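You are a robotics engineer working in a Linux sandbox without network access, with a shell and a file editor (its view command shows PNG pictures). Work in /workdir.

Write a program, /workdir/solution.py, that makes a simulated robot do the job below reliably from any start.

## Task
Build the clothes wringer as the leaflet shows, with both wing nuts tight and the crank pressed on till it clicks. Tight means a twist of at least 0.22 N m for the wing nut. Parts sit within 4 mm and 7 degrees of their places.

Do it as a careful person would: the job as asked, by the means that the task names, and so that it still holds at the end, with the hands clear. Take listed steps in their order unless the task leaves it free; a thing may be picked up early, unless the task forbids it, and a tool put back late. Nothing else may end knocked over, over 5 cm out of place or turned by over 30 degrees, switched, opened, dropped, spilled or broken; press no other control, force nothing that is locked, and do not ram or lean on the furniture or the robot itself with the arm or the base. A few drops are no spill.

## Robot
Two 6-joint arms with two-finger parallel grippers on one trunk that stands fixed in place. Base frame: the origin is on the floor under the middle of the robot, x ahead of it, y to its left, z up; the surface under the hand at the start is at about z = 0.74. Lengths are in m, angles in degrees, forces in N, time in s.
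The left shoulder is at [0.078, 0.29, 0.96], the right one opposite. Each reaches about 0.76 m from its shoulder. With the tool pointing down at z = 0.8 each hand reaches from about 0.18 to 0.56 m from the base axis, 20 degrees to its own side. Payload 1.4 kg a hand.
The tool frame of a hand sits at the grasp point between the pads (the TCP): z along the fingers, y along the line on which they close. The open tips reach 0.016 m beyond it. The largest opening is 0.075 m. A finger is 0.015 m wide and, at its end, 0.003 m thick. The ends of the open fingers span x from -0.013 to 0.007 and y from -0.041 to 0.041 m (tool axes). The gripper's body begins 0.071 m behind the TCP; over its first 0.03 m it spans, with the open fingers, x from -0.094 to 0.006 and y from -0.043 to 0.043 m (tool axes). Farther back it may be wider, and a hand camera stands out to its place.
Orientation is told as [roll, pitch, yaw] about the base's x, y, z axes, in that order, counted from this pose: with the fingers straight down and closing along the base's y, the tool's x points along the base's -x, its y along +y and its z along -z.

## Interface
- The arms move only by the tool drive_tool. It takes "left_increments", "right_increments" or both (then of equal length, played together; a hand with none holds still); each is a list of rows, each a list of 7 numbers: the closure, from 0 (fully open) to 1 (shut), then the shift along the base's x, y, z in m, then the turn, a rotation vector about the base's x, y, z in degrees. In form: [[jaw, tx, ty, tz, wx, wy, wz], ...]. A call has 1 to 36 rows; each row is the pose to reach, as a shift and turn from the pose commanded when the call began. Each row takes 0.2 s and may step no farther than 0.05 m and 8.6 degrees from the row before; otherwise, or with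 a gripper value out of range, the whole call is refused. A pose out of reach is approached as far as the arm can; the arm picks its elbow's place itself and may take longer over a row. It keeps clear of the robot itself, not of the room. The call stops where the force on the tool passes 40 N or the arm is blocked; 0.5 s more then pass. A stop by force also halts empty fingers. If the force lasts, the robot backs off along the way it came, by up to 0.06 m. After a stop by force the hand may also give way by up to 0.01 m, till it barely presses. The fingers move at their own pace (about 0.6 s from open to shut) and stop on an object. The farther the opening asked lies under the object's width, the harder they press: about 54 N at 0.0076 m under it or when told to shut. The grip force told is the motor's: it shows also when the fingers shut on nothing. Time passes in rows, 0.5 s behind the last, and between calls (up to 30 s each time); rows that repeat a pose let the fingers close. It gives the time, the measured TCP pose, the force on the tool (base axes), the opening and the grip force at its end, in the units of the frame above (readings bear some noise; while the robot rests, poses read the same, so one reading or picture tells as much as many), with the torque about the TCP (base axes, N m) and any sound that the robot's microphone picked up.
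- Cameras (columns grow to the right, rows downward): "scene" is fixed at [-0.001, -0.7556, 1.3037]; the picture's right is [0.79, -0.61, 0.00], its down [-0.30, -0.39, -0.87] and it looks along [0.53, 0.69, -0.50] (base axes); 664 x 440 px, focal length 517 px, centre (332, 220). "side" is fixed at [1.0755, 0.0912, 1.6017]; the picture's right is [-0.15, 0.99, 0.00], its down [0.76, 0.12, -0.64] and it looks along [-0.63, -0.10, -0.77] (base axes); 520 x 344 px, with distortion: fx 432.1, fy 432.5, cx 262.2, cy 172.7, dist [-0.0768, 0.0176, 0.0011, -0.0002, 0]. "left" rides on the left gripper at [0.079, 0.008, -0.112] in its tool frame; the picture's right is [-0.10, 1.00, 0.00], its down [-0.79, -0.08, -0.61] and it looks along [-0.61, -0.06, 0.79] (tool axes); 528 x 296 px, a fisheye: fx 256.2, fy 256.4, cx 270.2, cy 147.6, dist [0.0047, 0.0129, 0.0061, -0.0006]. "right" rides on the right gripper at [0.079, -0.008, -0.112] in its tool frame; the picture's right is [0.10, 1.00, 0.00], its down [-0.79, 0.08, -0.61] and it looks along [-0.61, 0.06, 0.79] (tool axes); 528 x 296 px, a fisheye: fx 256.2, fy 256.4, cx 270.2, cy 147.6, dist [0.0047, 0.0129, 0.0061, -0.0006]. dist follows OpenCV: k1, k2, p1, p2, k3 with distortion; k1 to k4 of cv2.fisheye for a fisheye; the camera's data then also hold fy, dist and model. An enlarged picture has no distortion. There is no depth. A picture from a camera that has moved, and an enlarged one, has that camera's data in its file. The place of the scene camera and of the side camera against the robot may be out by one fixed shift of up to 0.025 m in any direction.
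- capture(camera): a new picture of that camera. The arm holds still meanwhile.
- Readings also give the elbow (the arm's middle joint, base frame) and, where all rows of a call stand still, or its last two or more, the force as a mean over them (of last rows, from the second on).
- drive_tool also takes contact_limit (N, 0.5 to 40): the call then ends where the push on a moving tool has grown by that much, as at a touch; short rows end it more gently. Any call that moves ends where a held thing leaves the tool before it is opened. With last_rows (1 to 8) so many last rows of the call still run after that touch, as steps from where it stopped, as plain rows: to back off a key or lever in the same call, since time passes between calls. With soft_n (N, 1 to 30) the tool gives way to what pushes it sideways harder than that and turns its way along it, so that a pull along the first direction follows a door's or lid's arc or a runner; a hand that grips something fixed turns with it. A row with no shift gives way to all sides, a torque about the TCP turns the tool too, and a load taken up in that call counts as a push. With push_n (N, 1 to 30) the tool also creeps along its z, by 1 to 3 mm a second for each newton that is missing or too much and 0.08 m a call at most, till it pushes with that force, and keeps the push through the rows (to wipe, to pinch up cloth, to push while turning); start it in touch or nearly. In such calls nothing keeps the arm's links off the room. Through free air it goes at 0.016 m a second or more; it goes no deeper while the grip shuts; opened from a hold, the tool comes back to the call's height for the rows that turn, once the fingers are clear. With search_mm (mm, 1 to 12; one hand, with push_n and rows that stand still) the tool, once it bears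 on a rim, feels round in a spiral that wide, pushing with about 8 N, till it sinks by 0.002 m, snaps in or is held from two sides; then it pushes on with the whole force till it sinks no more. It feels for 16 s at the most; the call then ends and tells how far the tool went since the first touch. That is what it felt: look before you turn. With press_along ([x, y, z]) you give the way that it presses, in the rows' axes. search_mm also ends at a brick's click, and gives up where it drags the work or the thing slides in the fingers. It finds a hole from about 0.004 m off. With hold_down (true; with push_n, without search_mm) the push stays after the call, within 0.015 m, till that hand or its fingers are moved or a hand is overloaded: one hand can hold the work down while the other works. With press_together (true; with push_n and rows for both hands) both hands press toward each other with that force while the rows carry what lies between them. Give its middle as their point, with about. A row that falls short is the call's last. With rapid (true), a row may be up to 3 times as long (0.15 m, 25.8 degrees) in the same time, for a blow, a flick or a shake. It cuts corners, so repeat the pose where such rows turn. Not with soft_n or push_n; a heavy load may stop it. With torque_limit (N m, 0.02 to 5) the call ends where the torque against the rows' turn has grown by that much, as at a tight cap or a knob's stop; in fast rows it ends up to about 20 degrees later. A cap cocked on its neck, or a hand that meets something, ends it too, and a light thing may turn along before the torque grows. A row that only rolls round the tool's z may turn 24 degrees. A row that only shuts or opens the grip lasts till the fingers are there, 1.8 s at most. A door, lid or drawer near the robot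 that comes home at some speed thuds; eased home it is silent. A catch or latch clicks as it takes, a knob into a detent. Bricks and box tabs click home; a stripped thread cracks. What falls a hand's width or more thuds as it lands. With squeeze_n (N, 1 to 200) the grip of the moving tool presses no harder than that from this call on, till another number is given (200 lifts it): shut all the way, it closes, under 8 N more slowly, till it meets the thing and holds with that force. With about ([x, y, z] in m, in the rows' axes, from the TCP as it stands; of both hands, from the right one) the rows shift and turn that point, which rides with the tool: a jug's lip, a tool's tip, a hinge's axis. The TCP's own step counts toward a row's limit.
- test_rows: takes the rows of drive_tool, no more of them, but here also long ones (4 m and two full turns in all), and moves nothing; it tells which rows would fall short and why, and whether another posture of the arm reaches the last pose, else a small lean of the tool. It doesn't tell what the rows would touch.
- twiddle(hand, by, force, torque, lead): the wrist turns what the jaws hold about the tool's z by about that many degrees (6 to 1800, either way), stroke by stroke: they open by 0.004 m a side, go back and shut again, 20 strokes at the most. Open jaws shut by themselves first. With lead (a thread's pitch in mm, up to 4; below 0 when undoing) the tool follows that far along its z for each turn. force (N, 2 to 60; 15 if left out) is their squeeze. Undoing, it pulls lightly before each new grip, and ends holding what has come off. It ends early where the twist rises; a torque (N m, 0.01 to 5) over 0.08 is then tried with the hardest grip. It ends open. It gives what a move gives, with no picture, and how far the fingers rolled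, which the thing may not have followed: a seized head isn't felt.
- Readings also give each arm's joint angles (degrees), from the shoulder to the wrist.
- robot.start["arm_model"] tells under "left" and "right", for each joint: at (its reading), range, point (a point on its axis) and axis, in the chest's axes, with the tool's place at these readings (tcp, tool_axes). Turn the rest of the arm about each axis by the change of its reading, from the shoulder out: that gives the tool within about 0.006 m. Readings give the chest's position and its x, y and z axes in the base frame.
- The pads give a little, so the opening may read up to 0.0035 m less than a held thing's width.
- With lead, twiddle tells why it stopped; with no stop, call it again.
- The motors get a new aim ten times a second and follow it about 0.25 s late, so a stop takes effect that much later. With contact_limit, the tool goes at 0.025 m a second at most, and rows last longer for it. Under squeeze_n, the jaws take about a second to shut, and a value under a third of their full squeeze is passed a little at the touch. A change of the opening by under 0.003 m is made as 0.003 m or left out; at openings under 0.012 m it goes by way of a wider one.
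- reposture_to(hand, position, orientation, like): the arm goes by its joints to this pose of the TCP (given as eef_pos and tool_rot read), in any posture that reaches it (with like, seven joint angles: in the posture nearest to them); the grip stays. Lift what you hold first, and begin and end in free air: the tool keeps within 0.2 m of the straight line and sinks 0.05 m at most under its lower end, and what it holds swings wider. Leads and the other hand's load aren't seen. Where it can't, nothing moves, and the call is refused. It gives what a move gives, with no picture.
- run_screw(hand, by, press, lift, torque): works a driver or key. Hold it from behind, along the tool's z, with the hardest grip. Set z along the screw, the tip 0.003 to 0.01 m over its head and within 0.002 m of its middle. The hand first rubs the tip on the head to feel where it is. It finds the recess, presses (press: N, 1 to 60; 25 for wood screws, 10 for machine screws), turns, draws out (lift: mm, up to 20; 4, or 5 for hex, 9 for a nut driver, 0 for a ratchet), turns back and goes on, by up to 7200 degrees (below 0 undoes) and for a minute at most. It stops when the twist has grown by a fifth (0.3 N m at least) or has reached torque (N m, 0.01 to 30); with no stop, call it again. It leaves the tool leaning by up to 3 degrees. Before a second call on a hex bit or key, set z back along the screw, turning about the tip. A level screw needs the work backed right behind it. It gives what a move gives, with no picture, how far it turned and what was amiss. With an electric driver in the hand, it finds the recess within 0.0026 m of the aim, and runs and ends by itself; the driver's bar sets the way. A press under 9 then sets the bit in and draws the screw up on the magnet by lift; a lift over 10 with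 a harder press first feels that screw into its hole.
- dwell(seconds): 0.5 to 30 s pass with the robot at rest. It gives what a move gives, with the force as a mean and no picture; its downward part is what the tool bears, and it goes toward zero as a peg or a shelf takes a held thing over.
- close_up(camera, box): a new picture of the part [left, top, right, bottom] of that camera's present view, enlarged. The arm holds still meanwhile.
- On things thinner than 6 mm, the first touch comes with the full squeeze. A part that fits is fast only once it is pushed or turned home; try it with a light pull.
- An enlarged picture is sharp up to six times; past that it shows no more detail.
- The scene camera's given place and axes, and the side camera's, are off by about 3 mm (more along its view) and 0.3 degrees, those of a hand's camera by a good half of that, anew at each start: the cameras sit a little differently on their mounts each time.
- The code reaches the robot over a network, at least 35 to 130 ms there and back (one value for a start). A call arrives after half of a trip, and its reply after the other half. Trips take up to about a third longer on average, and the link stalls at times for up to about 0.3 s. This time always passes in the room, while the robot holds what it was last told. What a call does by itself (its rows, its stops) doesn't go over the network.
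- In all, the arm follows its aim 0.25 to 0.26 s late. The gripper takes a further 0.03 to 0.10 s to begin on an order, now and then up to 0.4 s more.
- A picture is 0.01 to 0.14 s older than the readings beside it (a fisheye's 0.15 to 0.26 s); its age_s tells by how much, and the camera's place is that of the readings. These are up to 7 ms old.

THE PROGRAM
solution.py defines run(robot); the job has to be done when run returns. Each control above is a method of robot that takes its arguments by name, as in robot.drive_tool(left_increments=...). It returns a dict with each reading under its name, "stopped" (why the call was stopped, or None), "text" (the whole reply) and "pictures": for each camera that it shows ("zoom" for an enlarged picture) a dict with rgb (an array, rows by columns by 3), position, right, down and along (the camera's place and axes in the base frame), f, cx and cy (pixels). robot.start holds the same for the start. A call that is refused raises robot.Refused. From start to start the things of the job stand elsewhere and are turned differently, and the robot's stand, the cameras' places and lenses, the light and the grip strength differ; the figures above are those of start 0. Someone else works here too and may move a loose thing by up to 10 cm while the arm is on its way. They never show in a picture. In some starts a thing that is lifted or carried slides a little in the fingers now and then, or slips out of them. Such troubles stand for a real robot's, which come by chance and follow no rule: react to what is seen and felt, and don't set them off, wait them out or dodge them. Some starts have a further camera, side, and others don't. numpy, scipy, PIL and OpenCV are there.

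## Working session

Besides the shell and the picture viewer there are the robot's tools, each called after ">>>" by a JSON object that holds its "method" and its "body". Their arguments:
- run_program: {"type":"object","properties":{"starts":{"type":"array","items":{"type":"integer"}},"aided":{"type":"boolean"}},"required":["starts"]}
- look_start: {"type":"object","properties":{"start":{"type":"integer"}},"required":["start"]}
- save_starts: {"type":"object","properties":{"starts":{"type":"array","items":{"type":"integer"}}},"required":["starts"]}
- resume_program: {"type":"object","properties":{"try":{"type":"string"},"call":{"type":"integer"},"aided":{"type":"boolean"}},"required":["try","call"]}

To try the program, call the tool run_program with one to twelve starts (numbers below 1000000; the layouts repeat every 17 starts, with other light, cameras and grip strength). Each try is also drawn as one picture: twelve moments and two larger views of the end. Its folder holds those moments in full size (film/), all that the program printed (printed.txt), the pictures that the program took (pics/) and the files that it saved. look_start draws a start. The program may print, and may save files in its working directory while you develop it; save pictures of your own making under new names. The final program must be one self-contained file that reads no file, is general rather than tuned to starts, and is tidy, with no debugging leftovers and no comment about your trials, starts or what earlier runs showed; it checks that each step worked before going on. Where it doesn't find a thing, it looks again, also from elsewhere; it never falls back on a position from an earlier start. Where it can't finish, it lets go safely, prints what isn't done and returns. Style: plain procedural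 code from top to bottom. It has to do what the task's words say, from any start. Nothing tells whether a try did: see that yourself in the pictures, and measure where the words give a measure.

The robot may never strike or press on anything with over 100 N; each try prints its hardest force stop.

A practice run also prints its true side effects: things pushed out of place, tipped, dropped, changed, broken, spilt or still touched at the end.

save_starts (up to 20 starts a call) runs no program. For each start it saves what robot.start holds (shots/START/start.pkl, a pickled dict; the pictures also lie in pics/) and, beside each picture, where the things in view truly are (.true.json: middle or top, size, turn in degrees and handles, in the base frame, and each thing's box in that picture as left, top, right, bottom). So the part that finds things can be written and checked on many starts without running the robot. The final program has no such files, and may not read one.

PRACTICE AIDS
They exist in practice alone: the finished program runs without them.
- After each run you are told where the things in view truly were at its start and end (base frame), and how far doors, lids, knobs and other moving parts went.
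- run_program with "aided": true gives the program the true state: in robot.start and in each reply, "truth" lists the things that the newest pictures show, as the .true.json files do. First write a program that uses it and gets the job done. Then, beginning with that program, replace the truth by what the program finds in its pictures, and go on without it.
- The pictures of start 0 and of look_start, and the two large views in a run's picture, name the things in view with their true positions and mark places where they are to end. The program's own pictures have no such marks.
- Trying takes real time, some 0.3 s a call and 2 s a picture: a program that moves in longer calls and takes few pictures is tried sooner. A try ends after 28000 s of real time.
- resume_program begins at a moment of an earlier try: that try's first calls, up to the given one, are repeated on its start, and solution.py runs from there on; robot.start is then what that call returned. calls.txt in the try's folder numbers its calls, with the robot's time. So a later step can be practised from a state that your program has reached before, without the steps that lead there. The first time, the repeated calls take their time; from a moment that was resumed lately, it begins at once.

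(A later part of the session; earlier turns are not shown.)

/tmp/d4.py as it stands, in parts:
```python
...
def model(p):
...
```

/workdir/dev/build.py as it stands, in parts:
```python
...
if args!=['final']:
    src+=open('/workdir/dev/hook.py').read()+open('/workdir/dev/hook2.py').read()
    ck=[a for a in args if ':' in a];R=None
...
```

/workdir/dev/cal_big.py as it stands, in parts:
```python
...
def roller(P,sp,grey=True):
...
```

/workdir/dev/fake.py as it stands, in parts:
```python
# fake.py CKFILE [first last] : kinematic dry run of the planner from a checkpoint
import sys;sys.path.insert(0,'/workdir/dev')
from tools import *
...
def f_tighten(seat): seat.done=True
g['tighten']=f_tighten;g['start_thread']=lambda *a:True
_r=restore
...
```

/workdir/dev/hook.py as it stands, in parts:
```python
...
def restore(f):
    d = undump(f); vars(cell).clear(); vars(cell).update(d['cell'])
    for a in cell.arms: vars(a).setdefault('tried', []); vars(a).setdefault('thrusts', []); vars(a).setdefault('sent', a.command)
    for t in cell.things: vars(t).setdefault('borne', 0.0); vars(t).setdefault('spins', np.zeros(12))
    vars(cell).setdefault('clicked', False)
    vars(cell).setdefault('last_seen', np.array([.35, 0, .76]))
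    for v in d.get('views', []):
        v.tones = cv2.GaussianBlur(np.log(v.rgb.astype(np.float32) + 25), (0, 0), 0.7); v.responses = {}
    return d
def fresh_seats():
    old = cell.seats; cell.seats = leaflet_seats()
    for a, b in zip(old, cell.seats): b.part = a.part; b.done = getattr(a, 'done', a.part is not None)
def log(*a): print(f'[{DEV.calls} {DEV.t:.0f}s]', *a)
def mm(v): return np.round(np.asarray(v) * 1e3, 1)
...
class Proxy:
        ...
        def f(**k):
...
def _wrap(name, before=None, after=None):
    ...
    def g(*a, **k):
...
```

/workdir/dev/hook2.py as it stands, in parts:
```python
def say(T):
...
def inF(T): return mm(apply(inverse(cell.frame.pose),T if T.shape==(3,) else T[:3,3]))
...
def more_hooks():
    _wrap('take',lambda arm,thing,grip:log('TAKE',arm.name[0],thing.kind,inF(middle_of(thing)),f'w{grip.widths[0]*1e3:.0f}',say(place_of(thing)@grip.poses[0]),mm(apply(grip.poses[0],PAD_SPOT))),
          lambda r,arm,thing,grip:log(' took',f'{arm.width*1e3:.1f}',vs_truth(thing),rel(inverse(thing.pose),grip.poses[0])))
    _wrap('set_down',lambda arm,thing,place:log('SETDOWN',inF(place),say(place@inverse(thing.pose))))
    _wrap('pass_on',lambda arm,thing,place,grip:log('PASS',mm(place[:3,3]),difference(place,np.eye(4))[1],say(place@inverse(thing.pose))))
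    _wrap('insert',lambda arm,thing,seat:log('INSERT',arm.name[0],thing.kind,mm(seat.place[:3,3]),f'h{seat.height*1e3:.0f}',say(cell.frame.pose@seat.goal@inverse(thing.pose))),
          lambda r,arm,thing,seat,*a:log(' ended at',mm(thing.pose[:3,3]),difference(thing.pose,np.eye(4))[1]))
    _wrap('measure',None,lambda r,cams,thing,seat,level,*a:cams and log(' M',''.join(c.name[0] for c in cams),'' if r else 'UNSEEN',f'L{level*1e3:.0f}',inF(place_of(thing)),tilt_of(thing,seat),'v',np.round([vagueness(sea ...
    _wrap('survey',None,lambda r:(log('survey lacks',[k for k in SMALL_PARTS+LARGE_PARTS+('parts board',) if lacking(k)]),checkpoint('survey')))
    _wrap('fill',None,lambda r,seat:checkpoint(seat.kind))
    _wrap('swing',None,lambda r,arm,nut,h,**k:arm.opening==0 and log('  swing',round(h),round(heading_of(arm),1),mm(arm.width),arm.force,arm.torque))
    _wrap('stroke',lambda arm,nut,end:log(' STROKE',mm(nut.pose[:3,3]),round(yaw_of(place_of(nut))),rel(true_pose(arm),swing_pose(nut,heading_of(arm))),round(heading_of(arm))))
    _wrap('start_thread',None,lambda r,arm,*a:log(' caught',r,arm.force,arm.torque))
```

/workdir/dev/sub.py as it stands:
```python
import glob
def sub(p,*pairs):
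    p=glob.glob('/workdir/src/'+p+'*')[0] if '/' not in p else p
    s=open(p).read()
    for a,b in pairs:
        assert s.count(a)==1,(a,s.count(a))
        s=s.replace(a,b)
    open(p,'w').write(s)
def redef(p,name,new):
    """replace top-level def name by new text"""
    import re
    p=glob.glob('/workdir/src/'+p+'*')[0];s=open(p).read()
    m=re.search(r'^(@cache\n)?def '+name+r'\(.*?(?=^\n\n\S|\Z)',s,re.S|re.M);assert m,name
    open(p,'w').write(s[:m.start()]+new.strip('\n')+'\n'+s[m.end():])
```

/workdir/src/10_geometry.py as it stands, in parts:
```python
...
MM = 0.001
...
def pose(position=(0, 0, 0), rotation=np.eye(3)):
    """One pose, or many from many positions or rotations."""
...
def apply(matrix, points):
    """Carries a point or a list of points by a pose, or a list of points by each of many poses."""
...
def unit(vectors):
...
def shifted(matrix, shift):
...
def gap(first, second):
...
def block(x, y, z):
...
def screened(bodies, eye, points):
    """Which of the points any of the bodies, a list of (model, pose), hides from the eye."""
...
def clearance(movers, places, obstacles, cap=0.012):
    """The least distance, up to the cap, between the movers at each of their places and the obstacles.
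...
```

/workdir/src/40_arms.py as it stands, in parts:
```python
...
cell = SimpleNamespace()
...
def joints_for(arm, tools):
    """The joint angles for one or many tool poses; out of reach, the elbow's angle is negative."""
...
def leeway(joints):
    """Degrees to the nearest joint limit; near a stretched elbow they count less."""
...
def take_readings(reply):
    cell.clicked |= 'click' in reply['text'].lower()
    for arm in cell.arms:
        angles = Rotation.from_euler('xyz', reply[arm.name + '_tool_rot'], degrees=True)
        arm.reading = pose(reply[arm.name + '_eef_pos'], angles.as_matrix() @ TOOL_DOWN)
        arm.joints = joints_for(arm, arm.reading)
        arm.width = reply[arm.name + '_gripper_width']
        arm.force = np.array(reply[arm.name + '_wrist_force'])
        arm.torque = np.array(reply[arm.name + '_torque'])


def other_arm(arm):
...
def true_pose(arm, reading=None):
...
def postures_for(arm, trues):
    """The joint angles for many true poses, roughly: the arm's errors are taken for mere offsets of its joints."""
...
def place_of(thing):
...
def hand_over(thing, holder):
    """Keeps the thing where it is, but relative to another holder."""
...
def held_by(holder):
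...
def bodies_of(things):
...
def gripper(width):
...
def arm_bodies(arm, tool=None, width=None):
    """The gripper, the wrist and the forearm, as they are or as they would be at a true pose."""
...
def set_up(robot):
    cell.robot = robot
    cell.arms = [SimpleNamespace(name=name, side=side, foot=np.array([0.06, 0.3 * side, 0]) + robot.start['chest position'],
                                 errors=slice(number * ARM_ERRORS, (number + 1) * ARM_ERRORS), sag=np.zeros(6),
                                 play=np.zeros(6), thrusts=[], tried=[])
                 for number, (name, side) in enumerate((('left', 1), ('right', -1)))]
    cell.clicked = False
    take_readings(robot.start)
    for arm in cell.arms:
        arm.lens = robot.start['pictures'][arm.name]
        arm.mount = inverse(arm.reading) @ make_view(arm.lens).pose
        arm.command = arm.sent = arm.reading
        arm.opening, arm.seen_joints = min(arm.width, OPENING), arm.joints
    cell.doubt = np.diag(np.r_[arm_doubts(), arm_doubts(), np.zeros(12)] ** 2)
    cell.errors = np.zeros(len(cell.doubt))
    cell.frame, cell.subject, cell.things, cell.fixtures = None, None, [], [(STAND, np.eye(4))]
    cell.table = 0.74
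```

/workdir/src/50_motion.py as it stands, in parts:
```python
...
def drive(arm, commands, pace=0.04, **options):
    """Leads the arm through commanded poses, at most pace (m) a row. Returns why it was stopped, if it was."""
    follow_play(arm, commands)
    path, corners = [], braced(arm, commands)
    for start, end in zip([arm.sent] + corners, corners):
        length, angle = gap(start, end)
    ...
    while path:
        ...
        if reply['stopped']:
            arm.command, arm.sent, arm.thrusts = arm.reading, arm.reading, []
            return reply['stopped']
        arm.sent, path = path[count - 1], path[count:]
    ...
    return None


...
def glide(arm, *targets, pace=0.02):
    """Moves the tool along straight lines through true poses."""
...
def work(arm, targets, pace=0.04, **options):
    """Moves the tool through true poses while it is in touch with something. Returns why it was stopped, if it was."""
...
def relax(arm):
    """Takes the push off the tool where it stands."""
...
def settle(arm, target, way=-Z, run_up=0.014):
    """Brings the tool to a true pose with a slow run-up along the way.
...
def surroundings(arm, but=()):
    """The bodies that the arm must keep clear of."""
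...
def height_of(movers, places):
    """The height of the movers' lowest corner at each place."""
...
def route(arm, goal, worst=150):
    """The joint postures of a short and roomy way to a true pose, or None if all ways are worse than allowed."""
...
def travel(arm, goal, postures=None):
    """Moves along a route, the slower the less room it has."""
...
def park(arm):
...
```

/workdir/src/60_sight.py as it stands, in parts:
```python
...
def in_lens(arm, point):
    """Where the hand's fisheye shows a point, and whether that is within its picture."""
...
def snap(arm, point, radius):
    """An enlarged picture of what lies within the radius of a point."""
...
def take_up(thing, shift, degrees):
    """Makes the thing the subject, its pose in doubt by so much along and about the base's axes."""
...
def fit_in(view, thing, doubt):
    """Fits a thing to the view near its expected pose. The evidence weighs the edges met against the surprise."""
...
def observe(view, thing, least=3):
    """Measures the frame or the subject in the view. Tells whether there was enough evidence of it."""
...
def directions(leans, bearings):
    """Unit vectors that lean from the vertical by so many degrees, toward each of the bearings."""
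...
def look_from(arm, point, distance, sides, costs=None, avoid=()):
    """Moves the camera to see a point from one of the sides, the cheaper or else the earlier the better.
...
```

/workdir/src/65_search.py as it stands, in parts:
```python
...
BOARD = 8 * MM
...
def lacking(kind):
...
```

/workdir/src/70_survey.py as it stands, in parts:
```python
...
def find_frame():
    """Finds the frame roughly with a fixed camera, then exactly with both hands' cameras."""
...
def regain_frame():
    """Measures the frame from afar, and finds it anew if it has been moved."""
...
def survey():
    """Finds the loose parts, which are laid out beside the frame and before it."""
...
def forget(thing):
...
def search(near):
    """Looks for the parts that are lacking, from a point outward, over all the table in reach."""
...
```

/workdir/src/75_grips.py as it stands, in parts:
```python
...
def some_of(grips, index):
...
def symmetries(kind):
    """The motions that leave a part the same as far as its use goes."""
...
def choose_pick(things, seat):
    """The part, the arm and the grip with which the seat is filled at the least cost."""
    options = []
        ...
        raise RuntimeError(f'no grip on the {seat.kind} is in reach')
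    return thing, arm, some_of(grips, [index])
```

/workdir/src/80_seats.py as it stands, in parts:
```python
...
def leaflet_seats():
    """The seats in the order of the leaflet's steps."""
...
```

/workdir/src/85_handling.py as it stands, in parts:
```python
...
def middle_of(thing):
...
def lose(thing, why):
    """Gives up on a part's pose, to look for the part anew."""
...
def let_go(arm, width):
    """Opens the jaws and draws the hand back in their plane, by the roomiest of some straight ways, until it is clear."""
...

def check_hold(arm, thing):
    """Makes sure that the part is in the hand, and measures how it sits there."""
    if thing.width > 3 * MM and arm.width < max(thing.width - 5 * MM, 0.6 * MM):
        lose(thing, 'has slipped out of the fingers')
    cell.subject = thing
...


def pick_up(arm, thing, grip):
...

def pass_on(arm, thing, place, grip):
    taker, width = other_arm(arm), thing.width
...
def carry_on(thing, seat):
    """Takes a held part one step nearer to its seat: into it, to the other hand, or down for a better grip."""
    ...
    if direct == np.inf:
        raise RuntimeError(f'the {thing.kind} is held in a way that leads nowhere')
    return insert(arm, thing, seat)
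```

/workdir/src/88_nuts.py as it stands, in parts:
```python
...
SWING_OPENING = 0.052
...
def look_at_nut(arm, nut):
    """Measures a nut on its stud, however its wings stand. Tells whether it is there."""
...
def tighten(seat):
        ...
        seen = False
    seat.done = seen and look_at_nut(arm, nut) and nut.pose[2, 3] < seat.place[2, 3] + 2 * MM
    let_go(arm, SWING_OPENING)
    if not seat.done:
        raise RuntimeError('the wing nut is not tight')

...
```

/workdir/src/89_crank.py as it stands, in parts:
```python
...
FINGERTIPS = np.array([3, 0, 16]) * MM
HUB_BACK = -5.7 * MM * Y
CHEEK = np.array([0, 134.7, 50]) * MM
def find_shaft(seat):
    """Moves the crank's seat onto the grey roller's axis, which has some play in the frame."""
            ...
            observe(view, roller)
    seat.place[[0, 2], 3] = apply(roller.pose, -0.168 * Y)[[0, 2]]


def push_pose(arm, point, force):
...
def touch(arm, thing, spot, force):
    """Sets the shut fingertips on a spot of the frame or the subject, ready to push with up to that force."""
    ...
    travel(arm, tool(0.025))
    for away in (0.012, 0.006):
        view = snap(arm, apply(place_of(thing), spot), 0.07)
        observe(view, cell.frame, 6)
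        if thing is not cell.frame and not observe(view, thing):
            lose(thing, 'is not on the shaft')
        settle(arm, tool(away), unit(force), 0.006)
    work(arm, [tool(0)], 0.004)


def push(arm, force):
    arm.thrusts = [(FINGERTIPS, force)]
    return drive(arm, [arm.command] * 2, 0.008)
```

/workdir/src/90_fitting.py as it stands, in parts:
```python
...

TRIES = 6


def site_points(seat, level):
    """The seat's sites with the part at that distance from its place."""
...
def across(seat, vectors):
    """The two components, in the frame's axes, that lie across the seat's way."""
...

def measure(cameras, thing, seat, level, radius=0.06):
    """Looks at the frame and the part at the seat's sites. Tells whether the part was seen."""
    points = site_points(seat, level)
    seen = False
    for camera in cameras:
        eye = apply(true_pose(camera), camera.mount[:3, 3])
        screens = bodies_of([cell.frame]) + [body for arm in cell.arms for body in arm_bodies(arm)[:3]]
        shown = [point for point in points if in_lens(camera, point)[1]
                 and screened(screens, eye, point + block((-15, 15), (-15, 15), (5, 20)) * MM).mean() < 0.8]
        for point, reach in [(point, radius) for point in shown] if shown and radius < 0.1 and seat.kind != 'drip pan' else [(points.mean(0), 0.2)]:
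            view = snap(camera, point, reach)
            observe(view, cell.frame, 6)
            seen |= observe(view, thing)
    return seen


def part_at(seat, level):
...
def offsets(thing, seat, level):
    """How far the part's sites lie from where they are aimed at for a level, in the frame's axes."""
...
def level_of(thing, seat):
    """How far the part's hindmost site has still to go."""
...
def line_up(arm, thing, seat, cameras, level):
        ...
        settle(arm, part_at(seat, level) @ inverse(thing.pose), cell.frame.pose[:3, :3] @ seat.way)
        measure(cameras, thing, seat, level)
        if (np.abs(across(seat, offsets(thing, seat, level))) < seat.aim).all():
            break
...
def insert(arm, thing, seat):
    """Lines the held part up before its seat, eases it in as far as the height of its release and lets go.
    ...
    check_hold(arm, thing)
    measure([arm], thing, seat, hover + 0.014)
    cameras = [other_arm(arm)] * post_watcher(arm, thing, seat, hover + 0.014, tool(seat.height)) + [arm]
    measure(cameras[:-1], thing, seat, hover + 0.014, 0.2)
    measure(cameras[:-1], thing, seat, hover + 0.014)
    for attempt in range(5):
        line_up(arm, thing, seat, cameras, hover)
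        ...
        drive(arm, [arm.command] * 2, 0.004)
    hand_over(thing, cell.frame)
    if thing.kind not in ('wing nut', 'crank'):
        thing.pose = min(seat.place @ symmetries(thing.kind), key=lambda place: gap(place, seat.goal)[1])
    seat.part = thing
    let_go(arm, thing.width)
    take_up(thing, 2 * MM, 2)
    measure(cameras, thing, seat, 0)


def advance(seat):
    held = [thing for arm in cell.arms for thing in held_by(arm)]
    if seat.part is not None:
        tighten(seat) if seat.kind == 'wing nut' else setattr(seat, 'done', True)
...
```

View /workdir/v/s.png

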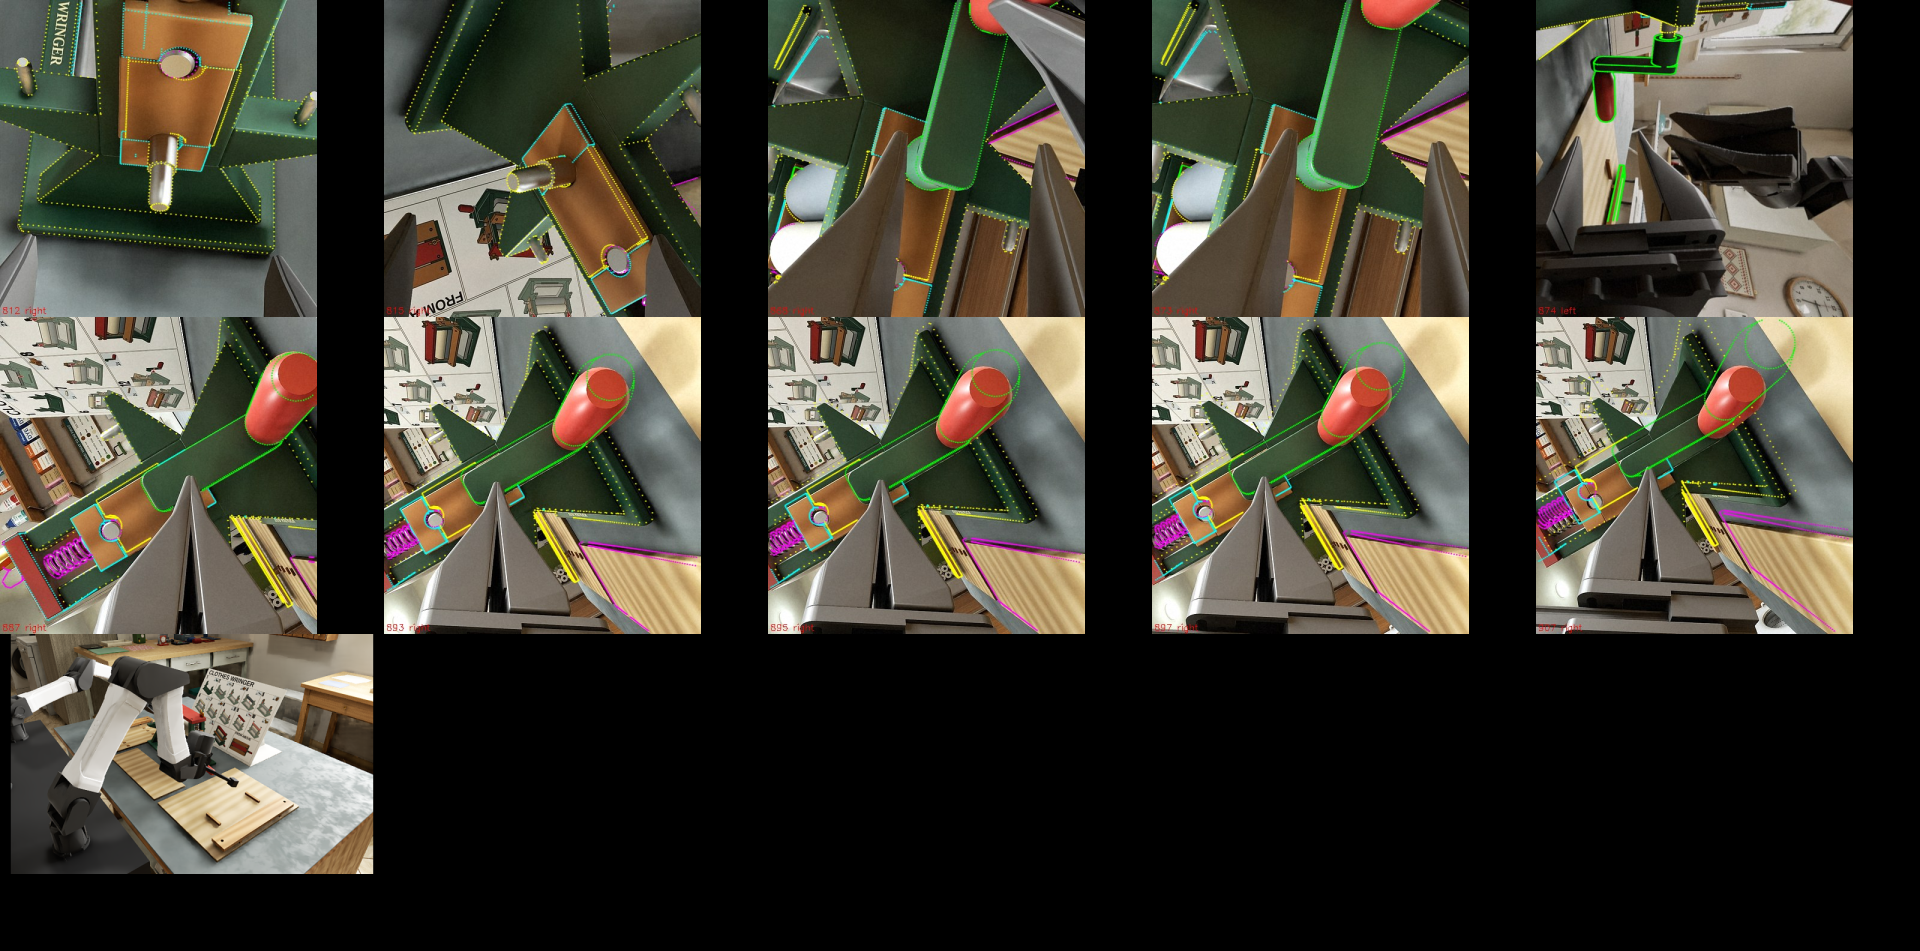

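```bash
cd /workdir
cat > /tmp/e.py <<'E'
import sys;sys.path.insert(0,'/workdir/dev')
from sub import *
sub('40',("""    cell.clicked |= 'click' in reply['text'].lower()
""","""    cell.sounds += reply['text'].partition('heard:')[2].partition('\\n')[0]
"""),("    cell.clicked = False\n","    cell.sounds = ''\n"))
sub('50',("""            arm.command, arm.sent, arm.thrusts = arm.reading, arm.reading, []
""","""            for either in cell.arms:
                either.command, either.sent, either.thrusts = either.reading, either.reading, []
"""))
sub('89',("""    for away in (0.012, 0.006):
        view = snap(arm, apply(place_of(thing), spot), 0.07)
        observe(view, cell.frame, 6)
        if thing is not cell.frame and not observe(view, thing):
            lose(thing, 'is not on the shaft')
        settle(arm, tool(away), unit(force), 0.006)
    work(arm, [tool(0)], 0.004)
""","""    for away in (0.012, 0.007, 0.007, 0.007):
        view = snap(arm, apply(place_of(thing), spot), 0.07)
        seen = observe(view, cell.frame, 6)
        if not (seen if thing is cell.frame else observe(view, thing)):
            raise RuntimeError(f'the {thing.kind} is not seen before the fingertips')
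        if gap(true_pose(arm), tool(0.007))[0] < 2 * MM:
            break
        settle(arm, tool(away), unit(force), 0.006)
    work(arm, [tool(0)], 0.004)
"""),("""    return drive(arm, [arm.command] * 2, 0.008)
""","""    return drive(arm, [arm.command] * 3, 0.008)


def clicked():
    return 'snap' in cell.sounds or 'click' in cell.sounds


def press_crank(seat):
    left, right = cell.arms
    way = cell.frame.pose[:3, 1]
    if not clicked():
        touch(left, cell.frame, CHEEK, -16 * way)
        take_up(seat.part, 1.5 * MM, 3)
        touch(right, seat.part, HUB_BACK, 30 * way)
        for arm, force in [(left, -6), (left, -12)] + [(right, force) for force in range(3, 34, 3)]:
            if push(arm, force * way) or clicked() or np.linalg.norm(arm.force) > 33:
                break
        for arm in (right, left):
            relax(arm)
            glide(arm, shifted(true_pose(arm), 0.03 * arm.side * way), pace=0.008)
    if not clicked():
        raise RuntimeError('the crank did not click')
"""),("""    seat.place[[0, 2], 3] = apply(roller.pose, -0.168 * Y)[[0, 2]]
""","""    seat.place[[0, 2], 3] = apply(roller.pose, -0.168 * Y)[[0, 2]]
    cell.sounds = ''
"""))
sub('88',("""    seat.done = seen and look_at_nut(arm, nut) and nut.pose[2, 3] < seat.place[2, 3] + 2 * MM
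    let_go(arm, SWING_OPENING)
    if not seat.done:
""","""    tight = seen and look_at_nut(arm, nut) and nut.pose[2, 3] < seat.place[2, 3] + 2 * MM
    let_go(arm, SWING_OPENING)
    if not tight:
"""))
sub('85',("""def pass_on(""","""def put_away(arm, thing):
    \"\"\"Lays a held part down as it hangs, at the nearest free spot of the table.\"\"\"
    movers, tool = gripper(arm.width + 0.02) + [(thing.model, thing.pose)], true_pose(arm)
    level = tool[2, 3] - height_of(movers, tool[None])[0] + cell.table + BOARD + 3 * MM
    tools = pose(block(np.arange(0.3, 0.65, 0.04), np.arange(-0.5, 0.5, 0.04), (level,)), tool[:3, :3])
    tools = tools[(leeway(postures_for(arm, tools)) > 3) & (clearance(movers, tools, surroundings(arm), 0.03) > 0.02)]
    for goal in sorted(tools, key=lambda goal: gap(goal, tool)[0])[:5]:
        postures = route(arm, goal)
        if postures is not None:
            travel(arm, goal, postures)
            cell.last_seen = middle_of(thing)
            hand_over(thing, None)
            let_go(arm, thing.width)
            return forget(thing)
    raise RuntimeError(f'there is no place to lay the {thing.kind} down')


def pass_on("""),("""        raise RuntimeError(f'the {thing.kind} is held in a way that leads nowhere')
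    return insert""","""        return put_away(arm, thing)
    return insert"""),("""def check_hold(arm, thing):
    \"\"\"Makes sure that the part is in the hand, and measures how it sits there.\"\"\"
    if thing.width > 3 * MM and arm.width < max(thing.width - 5 * MM, 0.6 * MM):
""","""def check_hold(arm, thing):
    \"\"\"Makes sure that the part is in the hand, and measures how it sits there.\"\"\"
    if arm.width < max(thing.width - 5 * MM, 0.6 * MM):
"""))
redef('90','measure','''
def measure(cameras, thing, seat, level, radius=0.06):
    """Looks at the frame and the part at the seat's sites. Returns the kinds of those that were seen."""
    points = site_points(seat, level)
    seen = set()
    for camera in cameras:
        eye = apply(true_pose(camera), camera.mount[:3, 3])
        screens = bodies_of([cell.frame]) + [body for arm in cell.arms for body in arm_bodies(arm)[:3]]
        shown = [point for point in points if in_lens(camera, point)[1]
                 and screened(screens, eye, point + block((-15, 15), (-15, 15), (5, 20)) * MM).mean() < 0.8]
        close = shown and radius < 0.1 and seat.kind != 'drip pan'
        for point, reach in [(point, radius) for point in shown] if close else [(points.mean(0), 0.2)]:
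            view = snap(camera, point, reach)
            seen |= {body.kind for body, least in ((cell.frame, 6), (thing, 3)) if observe(view, body, least)}
    return seen
''')
sub('90',("""    measure([arm], thing, seat, hover + 0.014)
    cameras =""","""    seen = measure([arm], thing, seat, hover + 0.014)
    cameras ="""),("""    measure(cameras[:-1], thing, seat, hover + 0.014, 0.2)
    measure(cameras[:-1], thing, seat, hover + 0.014)
""","""    for radius in (0.2, 0.06):
        seen |= measure(cameras[:-1], thing, seat, hover + 0.014, radius)
    if 'frame' not in seen:
        raise RuntimeError('the frame is not seen where it was')
"""),("""        measure(cameras, thing, seat, level)
        if (np.abs""","""        if thing.kind not in measure(cameras, thing, seat, level):
            check_hold(arm, thing)
        if (np.abs"""),("""    hand_over(thing, cell.frame)
    if thing.kind not in ('wing nut', 'crank'):
        thing.pose = min(seat.place @ symmetries(thing.kind), key=lambda place: gap(place, seat.goal)[1])
    seat.part = thing
    let_go(arm, thing.width)
    take_up(thing, 2 * MM, 2)
    measure(cameras, thing, seat, 0)
""","""    hand_over(thing, cell.frame)
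    if thing.kind in FASTENERS:
        seat.goal = pose(seat.place[:3, 3], thing.pose[:3, :3])
    else:
        thing.pose = seat.goal = min(seat.place @ symmetries(thing.kind), key=lambda place: gap(place, seat.goal)[1])
    seat.part = thing
    let_go(arm, thing.width)
    check_seat(seat, cameras)


def sits(seat, cameras):
    """Whether the cameras show the part in its seat; a fastener need only be started."""
    thing, rest = seat.part, FASTENERS.get(seat.kind, 0)
    thing.pose = shifted(seat.goal, -rest / 2 * seat.way)
    take_up(thing, 1.5 * MM + np.abs(seat.way) * rest / 3, (1.5, 1.5, 1.5 + 10 * (thing.kind == 'wing nut')))
    seen = thing.kind in measure(cameras, thing, seat, rest / 2)
    upright = 'roller' in thing.kind or rest or abs(thing.pose[2, 2]) > np.cos(np.radians(6))
    return (seen and upright and -3 * MM < level_of(thing, seat) < rest + 2.5 * MM
            and np.linalg.norm(across(seat, offsets(thing, seat, 0)), axis=1).max() < 4 * MM)


def check_seat(seat, cameras):
    """Makes sure that the part sits, if need be by looks from elsewhere. If it doesn't, it is a loose part again."""
    def evidence(level):
        thing.pose = shifted(seat.goal, -level * seat.way)
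        take_up(thing, 4 * MM, min(8, 0.4 / thing.model.size))
        return sum(fit_in(view, thing, cell.doubt).evidence for view in views)

    if cameras and sits(seat, cameras):
        return
    thing, points, views = seat.part, site_points(seat, 0), []
    arm = cell.arms[int(seat.place[1, 3] < 0)]
    thing.pose = shifted(seat.goal, -seat.mouth * seat.way)
    park(other_arm(arm))
    for leans, bearing in (((50, 60, 40), 65), ((35, 25, 45), 15)):
        if look_from(arm, points.mean(0), 0.24 + 0.4 * np.ptp(points[:, 1]), directions(leans, 180 - arm.side * (bearing + np.array([0, -20, 20])))):
            views.append(snap(arm, site_points(seat, seat.mouth / 2).mean(0), thing.model.size + seat.mouth / 2 + 0.03))
            observe(views[-1], cell.frame, 6)
            if sits(seat, [arm]):
                return
    evidence(max(np.arange(0, seat.mouth + 0.012, 0.008), key=evidence))
    seat.part = None
    if not sum(observe(view, thing, 8) for view in views):
        lose(thing, 'is not in its seat')
    hand_over(thing, None)
    raise RuntimeError(f'the {thing.kind} sits amiss')
"""),("TRIES = 6\n","FASTENERS = {'wing nut': 7 * MM, 'crank': 10 * MM}\n"))
s=open('/workdir/src/90_fitting.py').read();open('/workdir/src/90_fitting.py','w').write(s[:s.index('\n\ndef advance')])
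open('/workdir/src/95_job.py','w').write('''

# ---------------------------------------------------------------- the job

MOST_TROUBLES = 7
MOST_STEPS = 30


def held_things():
    return [thing for arm in cell.arms for thing in held_by(arm)]


def advance(seat):
    """Takes the next step toward filling a seat."""
    if seat.part is not None:
        if seat.kind == 'wing nut':
            tighten(seat)
        if seat.kind == 'crank':
            press_crank(seat)
        seat.done = True
    elif held_things():
        carry_on(held_things()[0], seat)
    elif lacking(seat.kind):
        search(cell.last_seen)
    else:
        if seat.kind == 'crank':
            find_shaft(seat)
        loose = [thing for thing in held_by(None) if thing.kind == seat.kind]
        on_frame = [thing for thing in loose if middle_of(thing)[2] > cell.table + 0.06]
        pick_up(*choose_pick(on_frame or loose, seat))


def recover(seat):
    """After a trouble, finds out how things stand."""
    for arm in cell.arms:
        relax(arm)
        for thing in held_by(arm):
            check_hold(arm, thing)
        if not held_by(arm):
            let_go(arm, arm.width)
    regain_frame()
    if seat.part is not None:
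        check_seat(seat, [])


def fill(seat):
    """Fills a seat step by step, and goes on from where things are if a step goes wrong."""
    troubles, step = 0, advance
    for arm in cell.arms:
        arm.tried = []
    for _ in range(MOST_STEPS):
        try:
            step(seat)
            step = advance
        except (RuntimeError, ValueError, cell.robot.Refused) as trouble:
            print(f'{seat.kind}: {trouble}')
            troubles, step = troubles + 1, recover
        if seat.done or troubles > MOST_TROUBLES:
            break
    if not seat.done:
        raise RuntimeError(f'the {seat.kind} could not be fitted')


def clear_hand(arm):
    relax(arm)
    for thing in held_by(arm):
        put_away(arm, thing)
    park(arm)


def run(robot):
    set_up(robot)
    cell.seats = leaflet_seats()
    try:
        find_frame()
        survey()
        for seat in cell.seats:
            fill(seat)
    except (RuntimeError, ValueError, robot.Refused) as trouble:
        print(f'Giving up: {trouble}')
    for arm in cell.arms:
        try:
            clear_hand(arm)
        except (RuntimeError, ValueError, robot.Refused) as trouble:
            print(f'The {arm.name} hand is not clear: {trouble}')
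    undone = [seat.kind for seat in cell.seats if not seat.done]
    print('Not done: ' + ', '.join(undone) if undone else 'The wringer is built.')
''')
sub('75',("    return thing, arm, some_of(grips, [index])","    return arm, thing, some_of(grips, [index])"),("The part, the arm and the grip with","The arm, the part and the grip with"))
sub('/workdir/dev/hook.py',("vars(cell).setdefault('clicked', False)","vars(cell).setdefault('sounds', '')"),("b.part = a.part; b.done = getattr(a, 'done', a.part is not None)","vars(b).update({k: v for k, v in vars(a).items() if k in ('part', 'done', 'goal', 'height', 'aside')})"))
sub('/workdir/dev/hook2.py',("'' if r else 'UNSEEN'","'' if thing.kind in r else 'UNSEEN','' if 'frame' in r else 'NOFRAME'"),
("    _wrap('start_thread'","""    _wrap('sits',None,lambda r,seat,cams:log(' sits',r,mm(offsets(seat.part,seat,0)).tolist()))
    _wrap('push',None,lambda r,arm,f:log('  push',arm.name[0],np.round(np.linalg.norm(f)),inF(apply(true_pose(arm),FINGERTIPS)),arm.force))
    _wrap('touch',None,lambda r,arm,*a:log('TOUCH',arm.name[0],say(true_pose(arm)),inF(apply(true_pose(arm),FINGERTIPS))))
    for name in ('search','recover','put_away','find_shaft'): _wrap(name,lambda *a,name=name:log(name.upper()))
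    _wrap('drive',None,_driven)
    _wrap('start_thread'"""))
open('/workdir/dev/hook2.py','a').write('''def _driven(r,arm,commands,*a,**k):
    if os.path.isdir('st') and not r:
        caller=[f.name for f in traceback.extract_stack(limit=7) if f.name in('settle','follow')]
        if caller and len(commands)>2:
            with open('sag.txt','a') as h: print(caller[-1],arm.side,sum(t.borne for t in held_by(arm)),*np.round(np.r_[arm.joints,joints_for(arm,arm.command),arm.play,arm.sag],3),file=h)
''')
sub('/workdir/dev/fake.py',("g['tighten']=f_tighten;","g['tighten']=lambda s:None;g['sits']=lambda *a:True;g['slide_on']=lambda *a:True;g['push']=lambda *a:setattr(cell,'sounds','snap'*(a[0].side<0));g['regain_frame']=lambda:None;"))
E
python3 /tmp/e.py; grep -n "def check_hold" -A4 src/85*; for s in 0 2; do python3 dev/fake.py $s 14 17 2>&1 | grep -v -E " M | settle|took" | cut -c1-200 | head -40; done
```

```text
103:def check_hold(arm, thing):
104-    """Makes sure that the part is in the hand, and measures how it sits there."""
105-    if thing.width > 3 * MM and arm.width < max(thing.width - 5 * MM, 0.6 * MM):
106-        lose(thing, 'has slipped out of the fingers')
107-    cell.subject = thing
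[0 0s] TAKE l feed board [-63.1 376.4  25. ] w46 tilt40 yaw0 [0. 0. 7.]
[9 12s] PASS [296.9  -1.8 886.2] [-11.78  43.95  28.43] tilt57 yaw-100
[11 17s] TAKE r feed board [-257.   -11.   149.3] w10 tilt69 yaw98 [ -13. -131.    5.]
[23 36s] INSERT r feed board [56.5  0.  97. ] h9 tilt90 yaw60
[43 62s]  ended at [56.5  0.  97. ] [0. 0. 0.]
[43 62s] == feed board cpu 11
[44 68s] TAKE r feed board [ -60.4 -429.1   22.9] w46 tilt30 yaw1 [  0. -60.   7.]
[53 82s] PASS [296.9   1.8 886.2] [ 57.99 -15.54 140.  ] tilt52 yaw111
[55 87s] TAKE l feed board [-256.6  -11.6  149.9] w10 tilt45 yaw-30 [-10.  40.   5.]
[67 108s] INSERT l feed board [-56.5   0.   97. ] h1 tilt90 yaw0
[84 131s]  ended at [-56.5   0.   97. ] [  0.   0. 180.]
[84 131s] == feed board cpu 19
[85 142s] TAKE r crank [-177.  -235.1   20. ] w21 tilt15 yaw9 [  0.  -40.  -54.5]
[94 155s] PASS [309.1  27.5 909. ] [-23.51 -40.73 -56.77] tilt48 yaw93
[96 158s] TAKE l crank [-255.9  -12.1  149.7] w21 tilt57 yaw-110 [0. 9. 0.]
[108 175s] PASS [278.4   0.  917. ] [ 0.  0. 90.] tilt40 yaw-0
[110 183s] TAKE r crank [-256.4  -11.5  149.7] w21 tilt48 yaw117 [  0.  -40.  -54.5]
[122 205s] INSERT r crank [   0.  -168.    89.2] h6 tilt48 yaw28
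crank: the crank does not go in
[233 313s] INSERT r crank [   0.  -168.    89.2] h6 tilt48 yaw28
crank: the crank does not go in
[345 423s] INSERT r crank [   0.  -168.    89.2] h6 tilt48 yaw28
crank: the crank does not go in
Traceback (most recent call last):
  File "/workdir/dev/fake.py", line 37, in <module>
    try: g['fill'](seat)
         ~~~~~~~~~^^^^^^
  File "/workdir/dev/hook.py", line 63, in g
    r = f(*a, **k)
  File "/workdir/src/90_fitting.py", line 178, in fill
    raise RuntimeError(f'the {seat.kind} could not be fitted')
RuntimeError: the crank could not be fitted
[0 0s] TAKE r feed board [ -60.8 -433.3   21.2] w46 tilt51 yaw-1 [0. 0. 7.]
[9 12s] PASS [296.9   1.8 886.8] [ 57.99 -15.54 140.  ] tilt63 yaw91
[11 17s] TAKE l feed board [-302.3  -51.   149.9] w10 tilt69 yaw-98 [  13. -131.    5.]
[23 36s] INSERT l feed board [56.5  0.  97. ] h9 tilt90 yaw-61
[43 61s]  ended at [56.5  0.  97. ] [  0.   0. 180.]
[43 61s] == feed board cpu 10
[44 67s] TAKE l feed board [-60.5 377.3  21.1] w46 tilt50 yaw-1 [ 0. 30.  7.]
[53 80s] PASS [ 378.2 -103.1  886.8] [-23.51  40.73  56.77] tilt63 yaw-61
[55 87s] TAKE r feed board [-220.2 -149.6  150.2] w10 tilt48 yaw33 [-10. -40.   5.]
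[67 105s] INSERT r feed board [-56.5   0.   97. ] h1 tilt90 yaw-21
[88 130s]  ended at [-56.5   0.   97. ] [0. 0. 0.]
[88 130s] == feed board cpu 18
[89 135s] TAKE r crank [-179.5 -236.7   17.7] w21 tilt8 yaw9 [  0.  -40.  -54.5]
[98 150s] PASS [309.1  27.5 909.5] [-23.51 -40.73 -56.77] tilt46 yaw106
[100 153s] TAKE l crank [-302.2  -51.   149.9] w21 tilt57 yaw-110 [0. 9. 0.]
[112 171s] PASS [380.  121.6 917.5] [0. 0. 0.] tilt40 yaw-90
[114 174s] TAKE r crank [-224.7   50.1  150.4] w21 tilt63 yaw59 [  0.  -40.  -54.5]
[126 194s] INSERT r crank [   0.  -168.    89.2] h6 tilt63 yaw58
crank: the crank does not go in
[237 305s] INSERT r crank [   0.  -168.    89.2] h6 tilt63 yaw58
crank: the crank does not go in
[349 418s] INSERT r crank [   0.  -168.    89.2] h6 tilt63 yaw58
crank: the crank does not go in
Traceback (most recent call last):
  File "/workdir/dev/fake.py", line 37, in <module>
    try: g['fill'](seat)
         ~~~~~~~~~^^^^^^
  File "/workdir/dev/hook.py", line 63, in g
    r = f(*a, **k)
  File "/workdir/src/90_fitting.py", line 178, in fill
    raise RuntimeError(f'the {seat.kind} could not be fitted')
RuntimeError: the crank could not be fitted  File "/tmp/e.py", line 142
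    """Makes sure that the part sits, if need be by looks from elsewhere. If it doesn't, it is a loose part again."""
                                                                                     ^
SyntaxError: unterminated string literal (detected at line 142)
```

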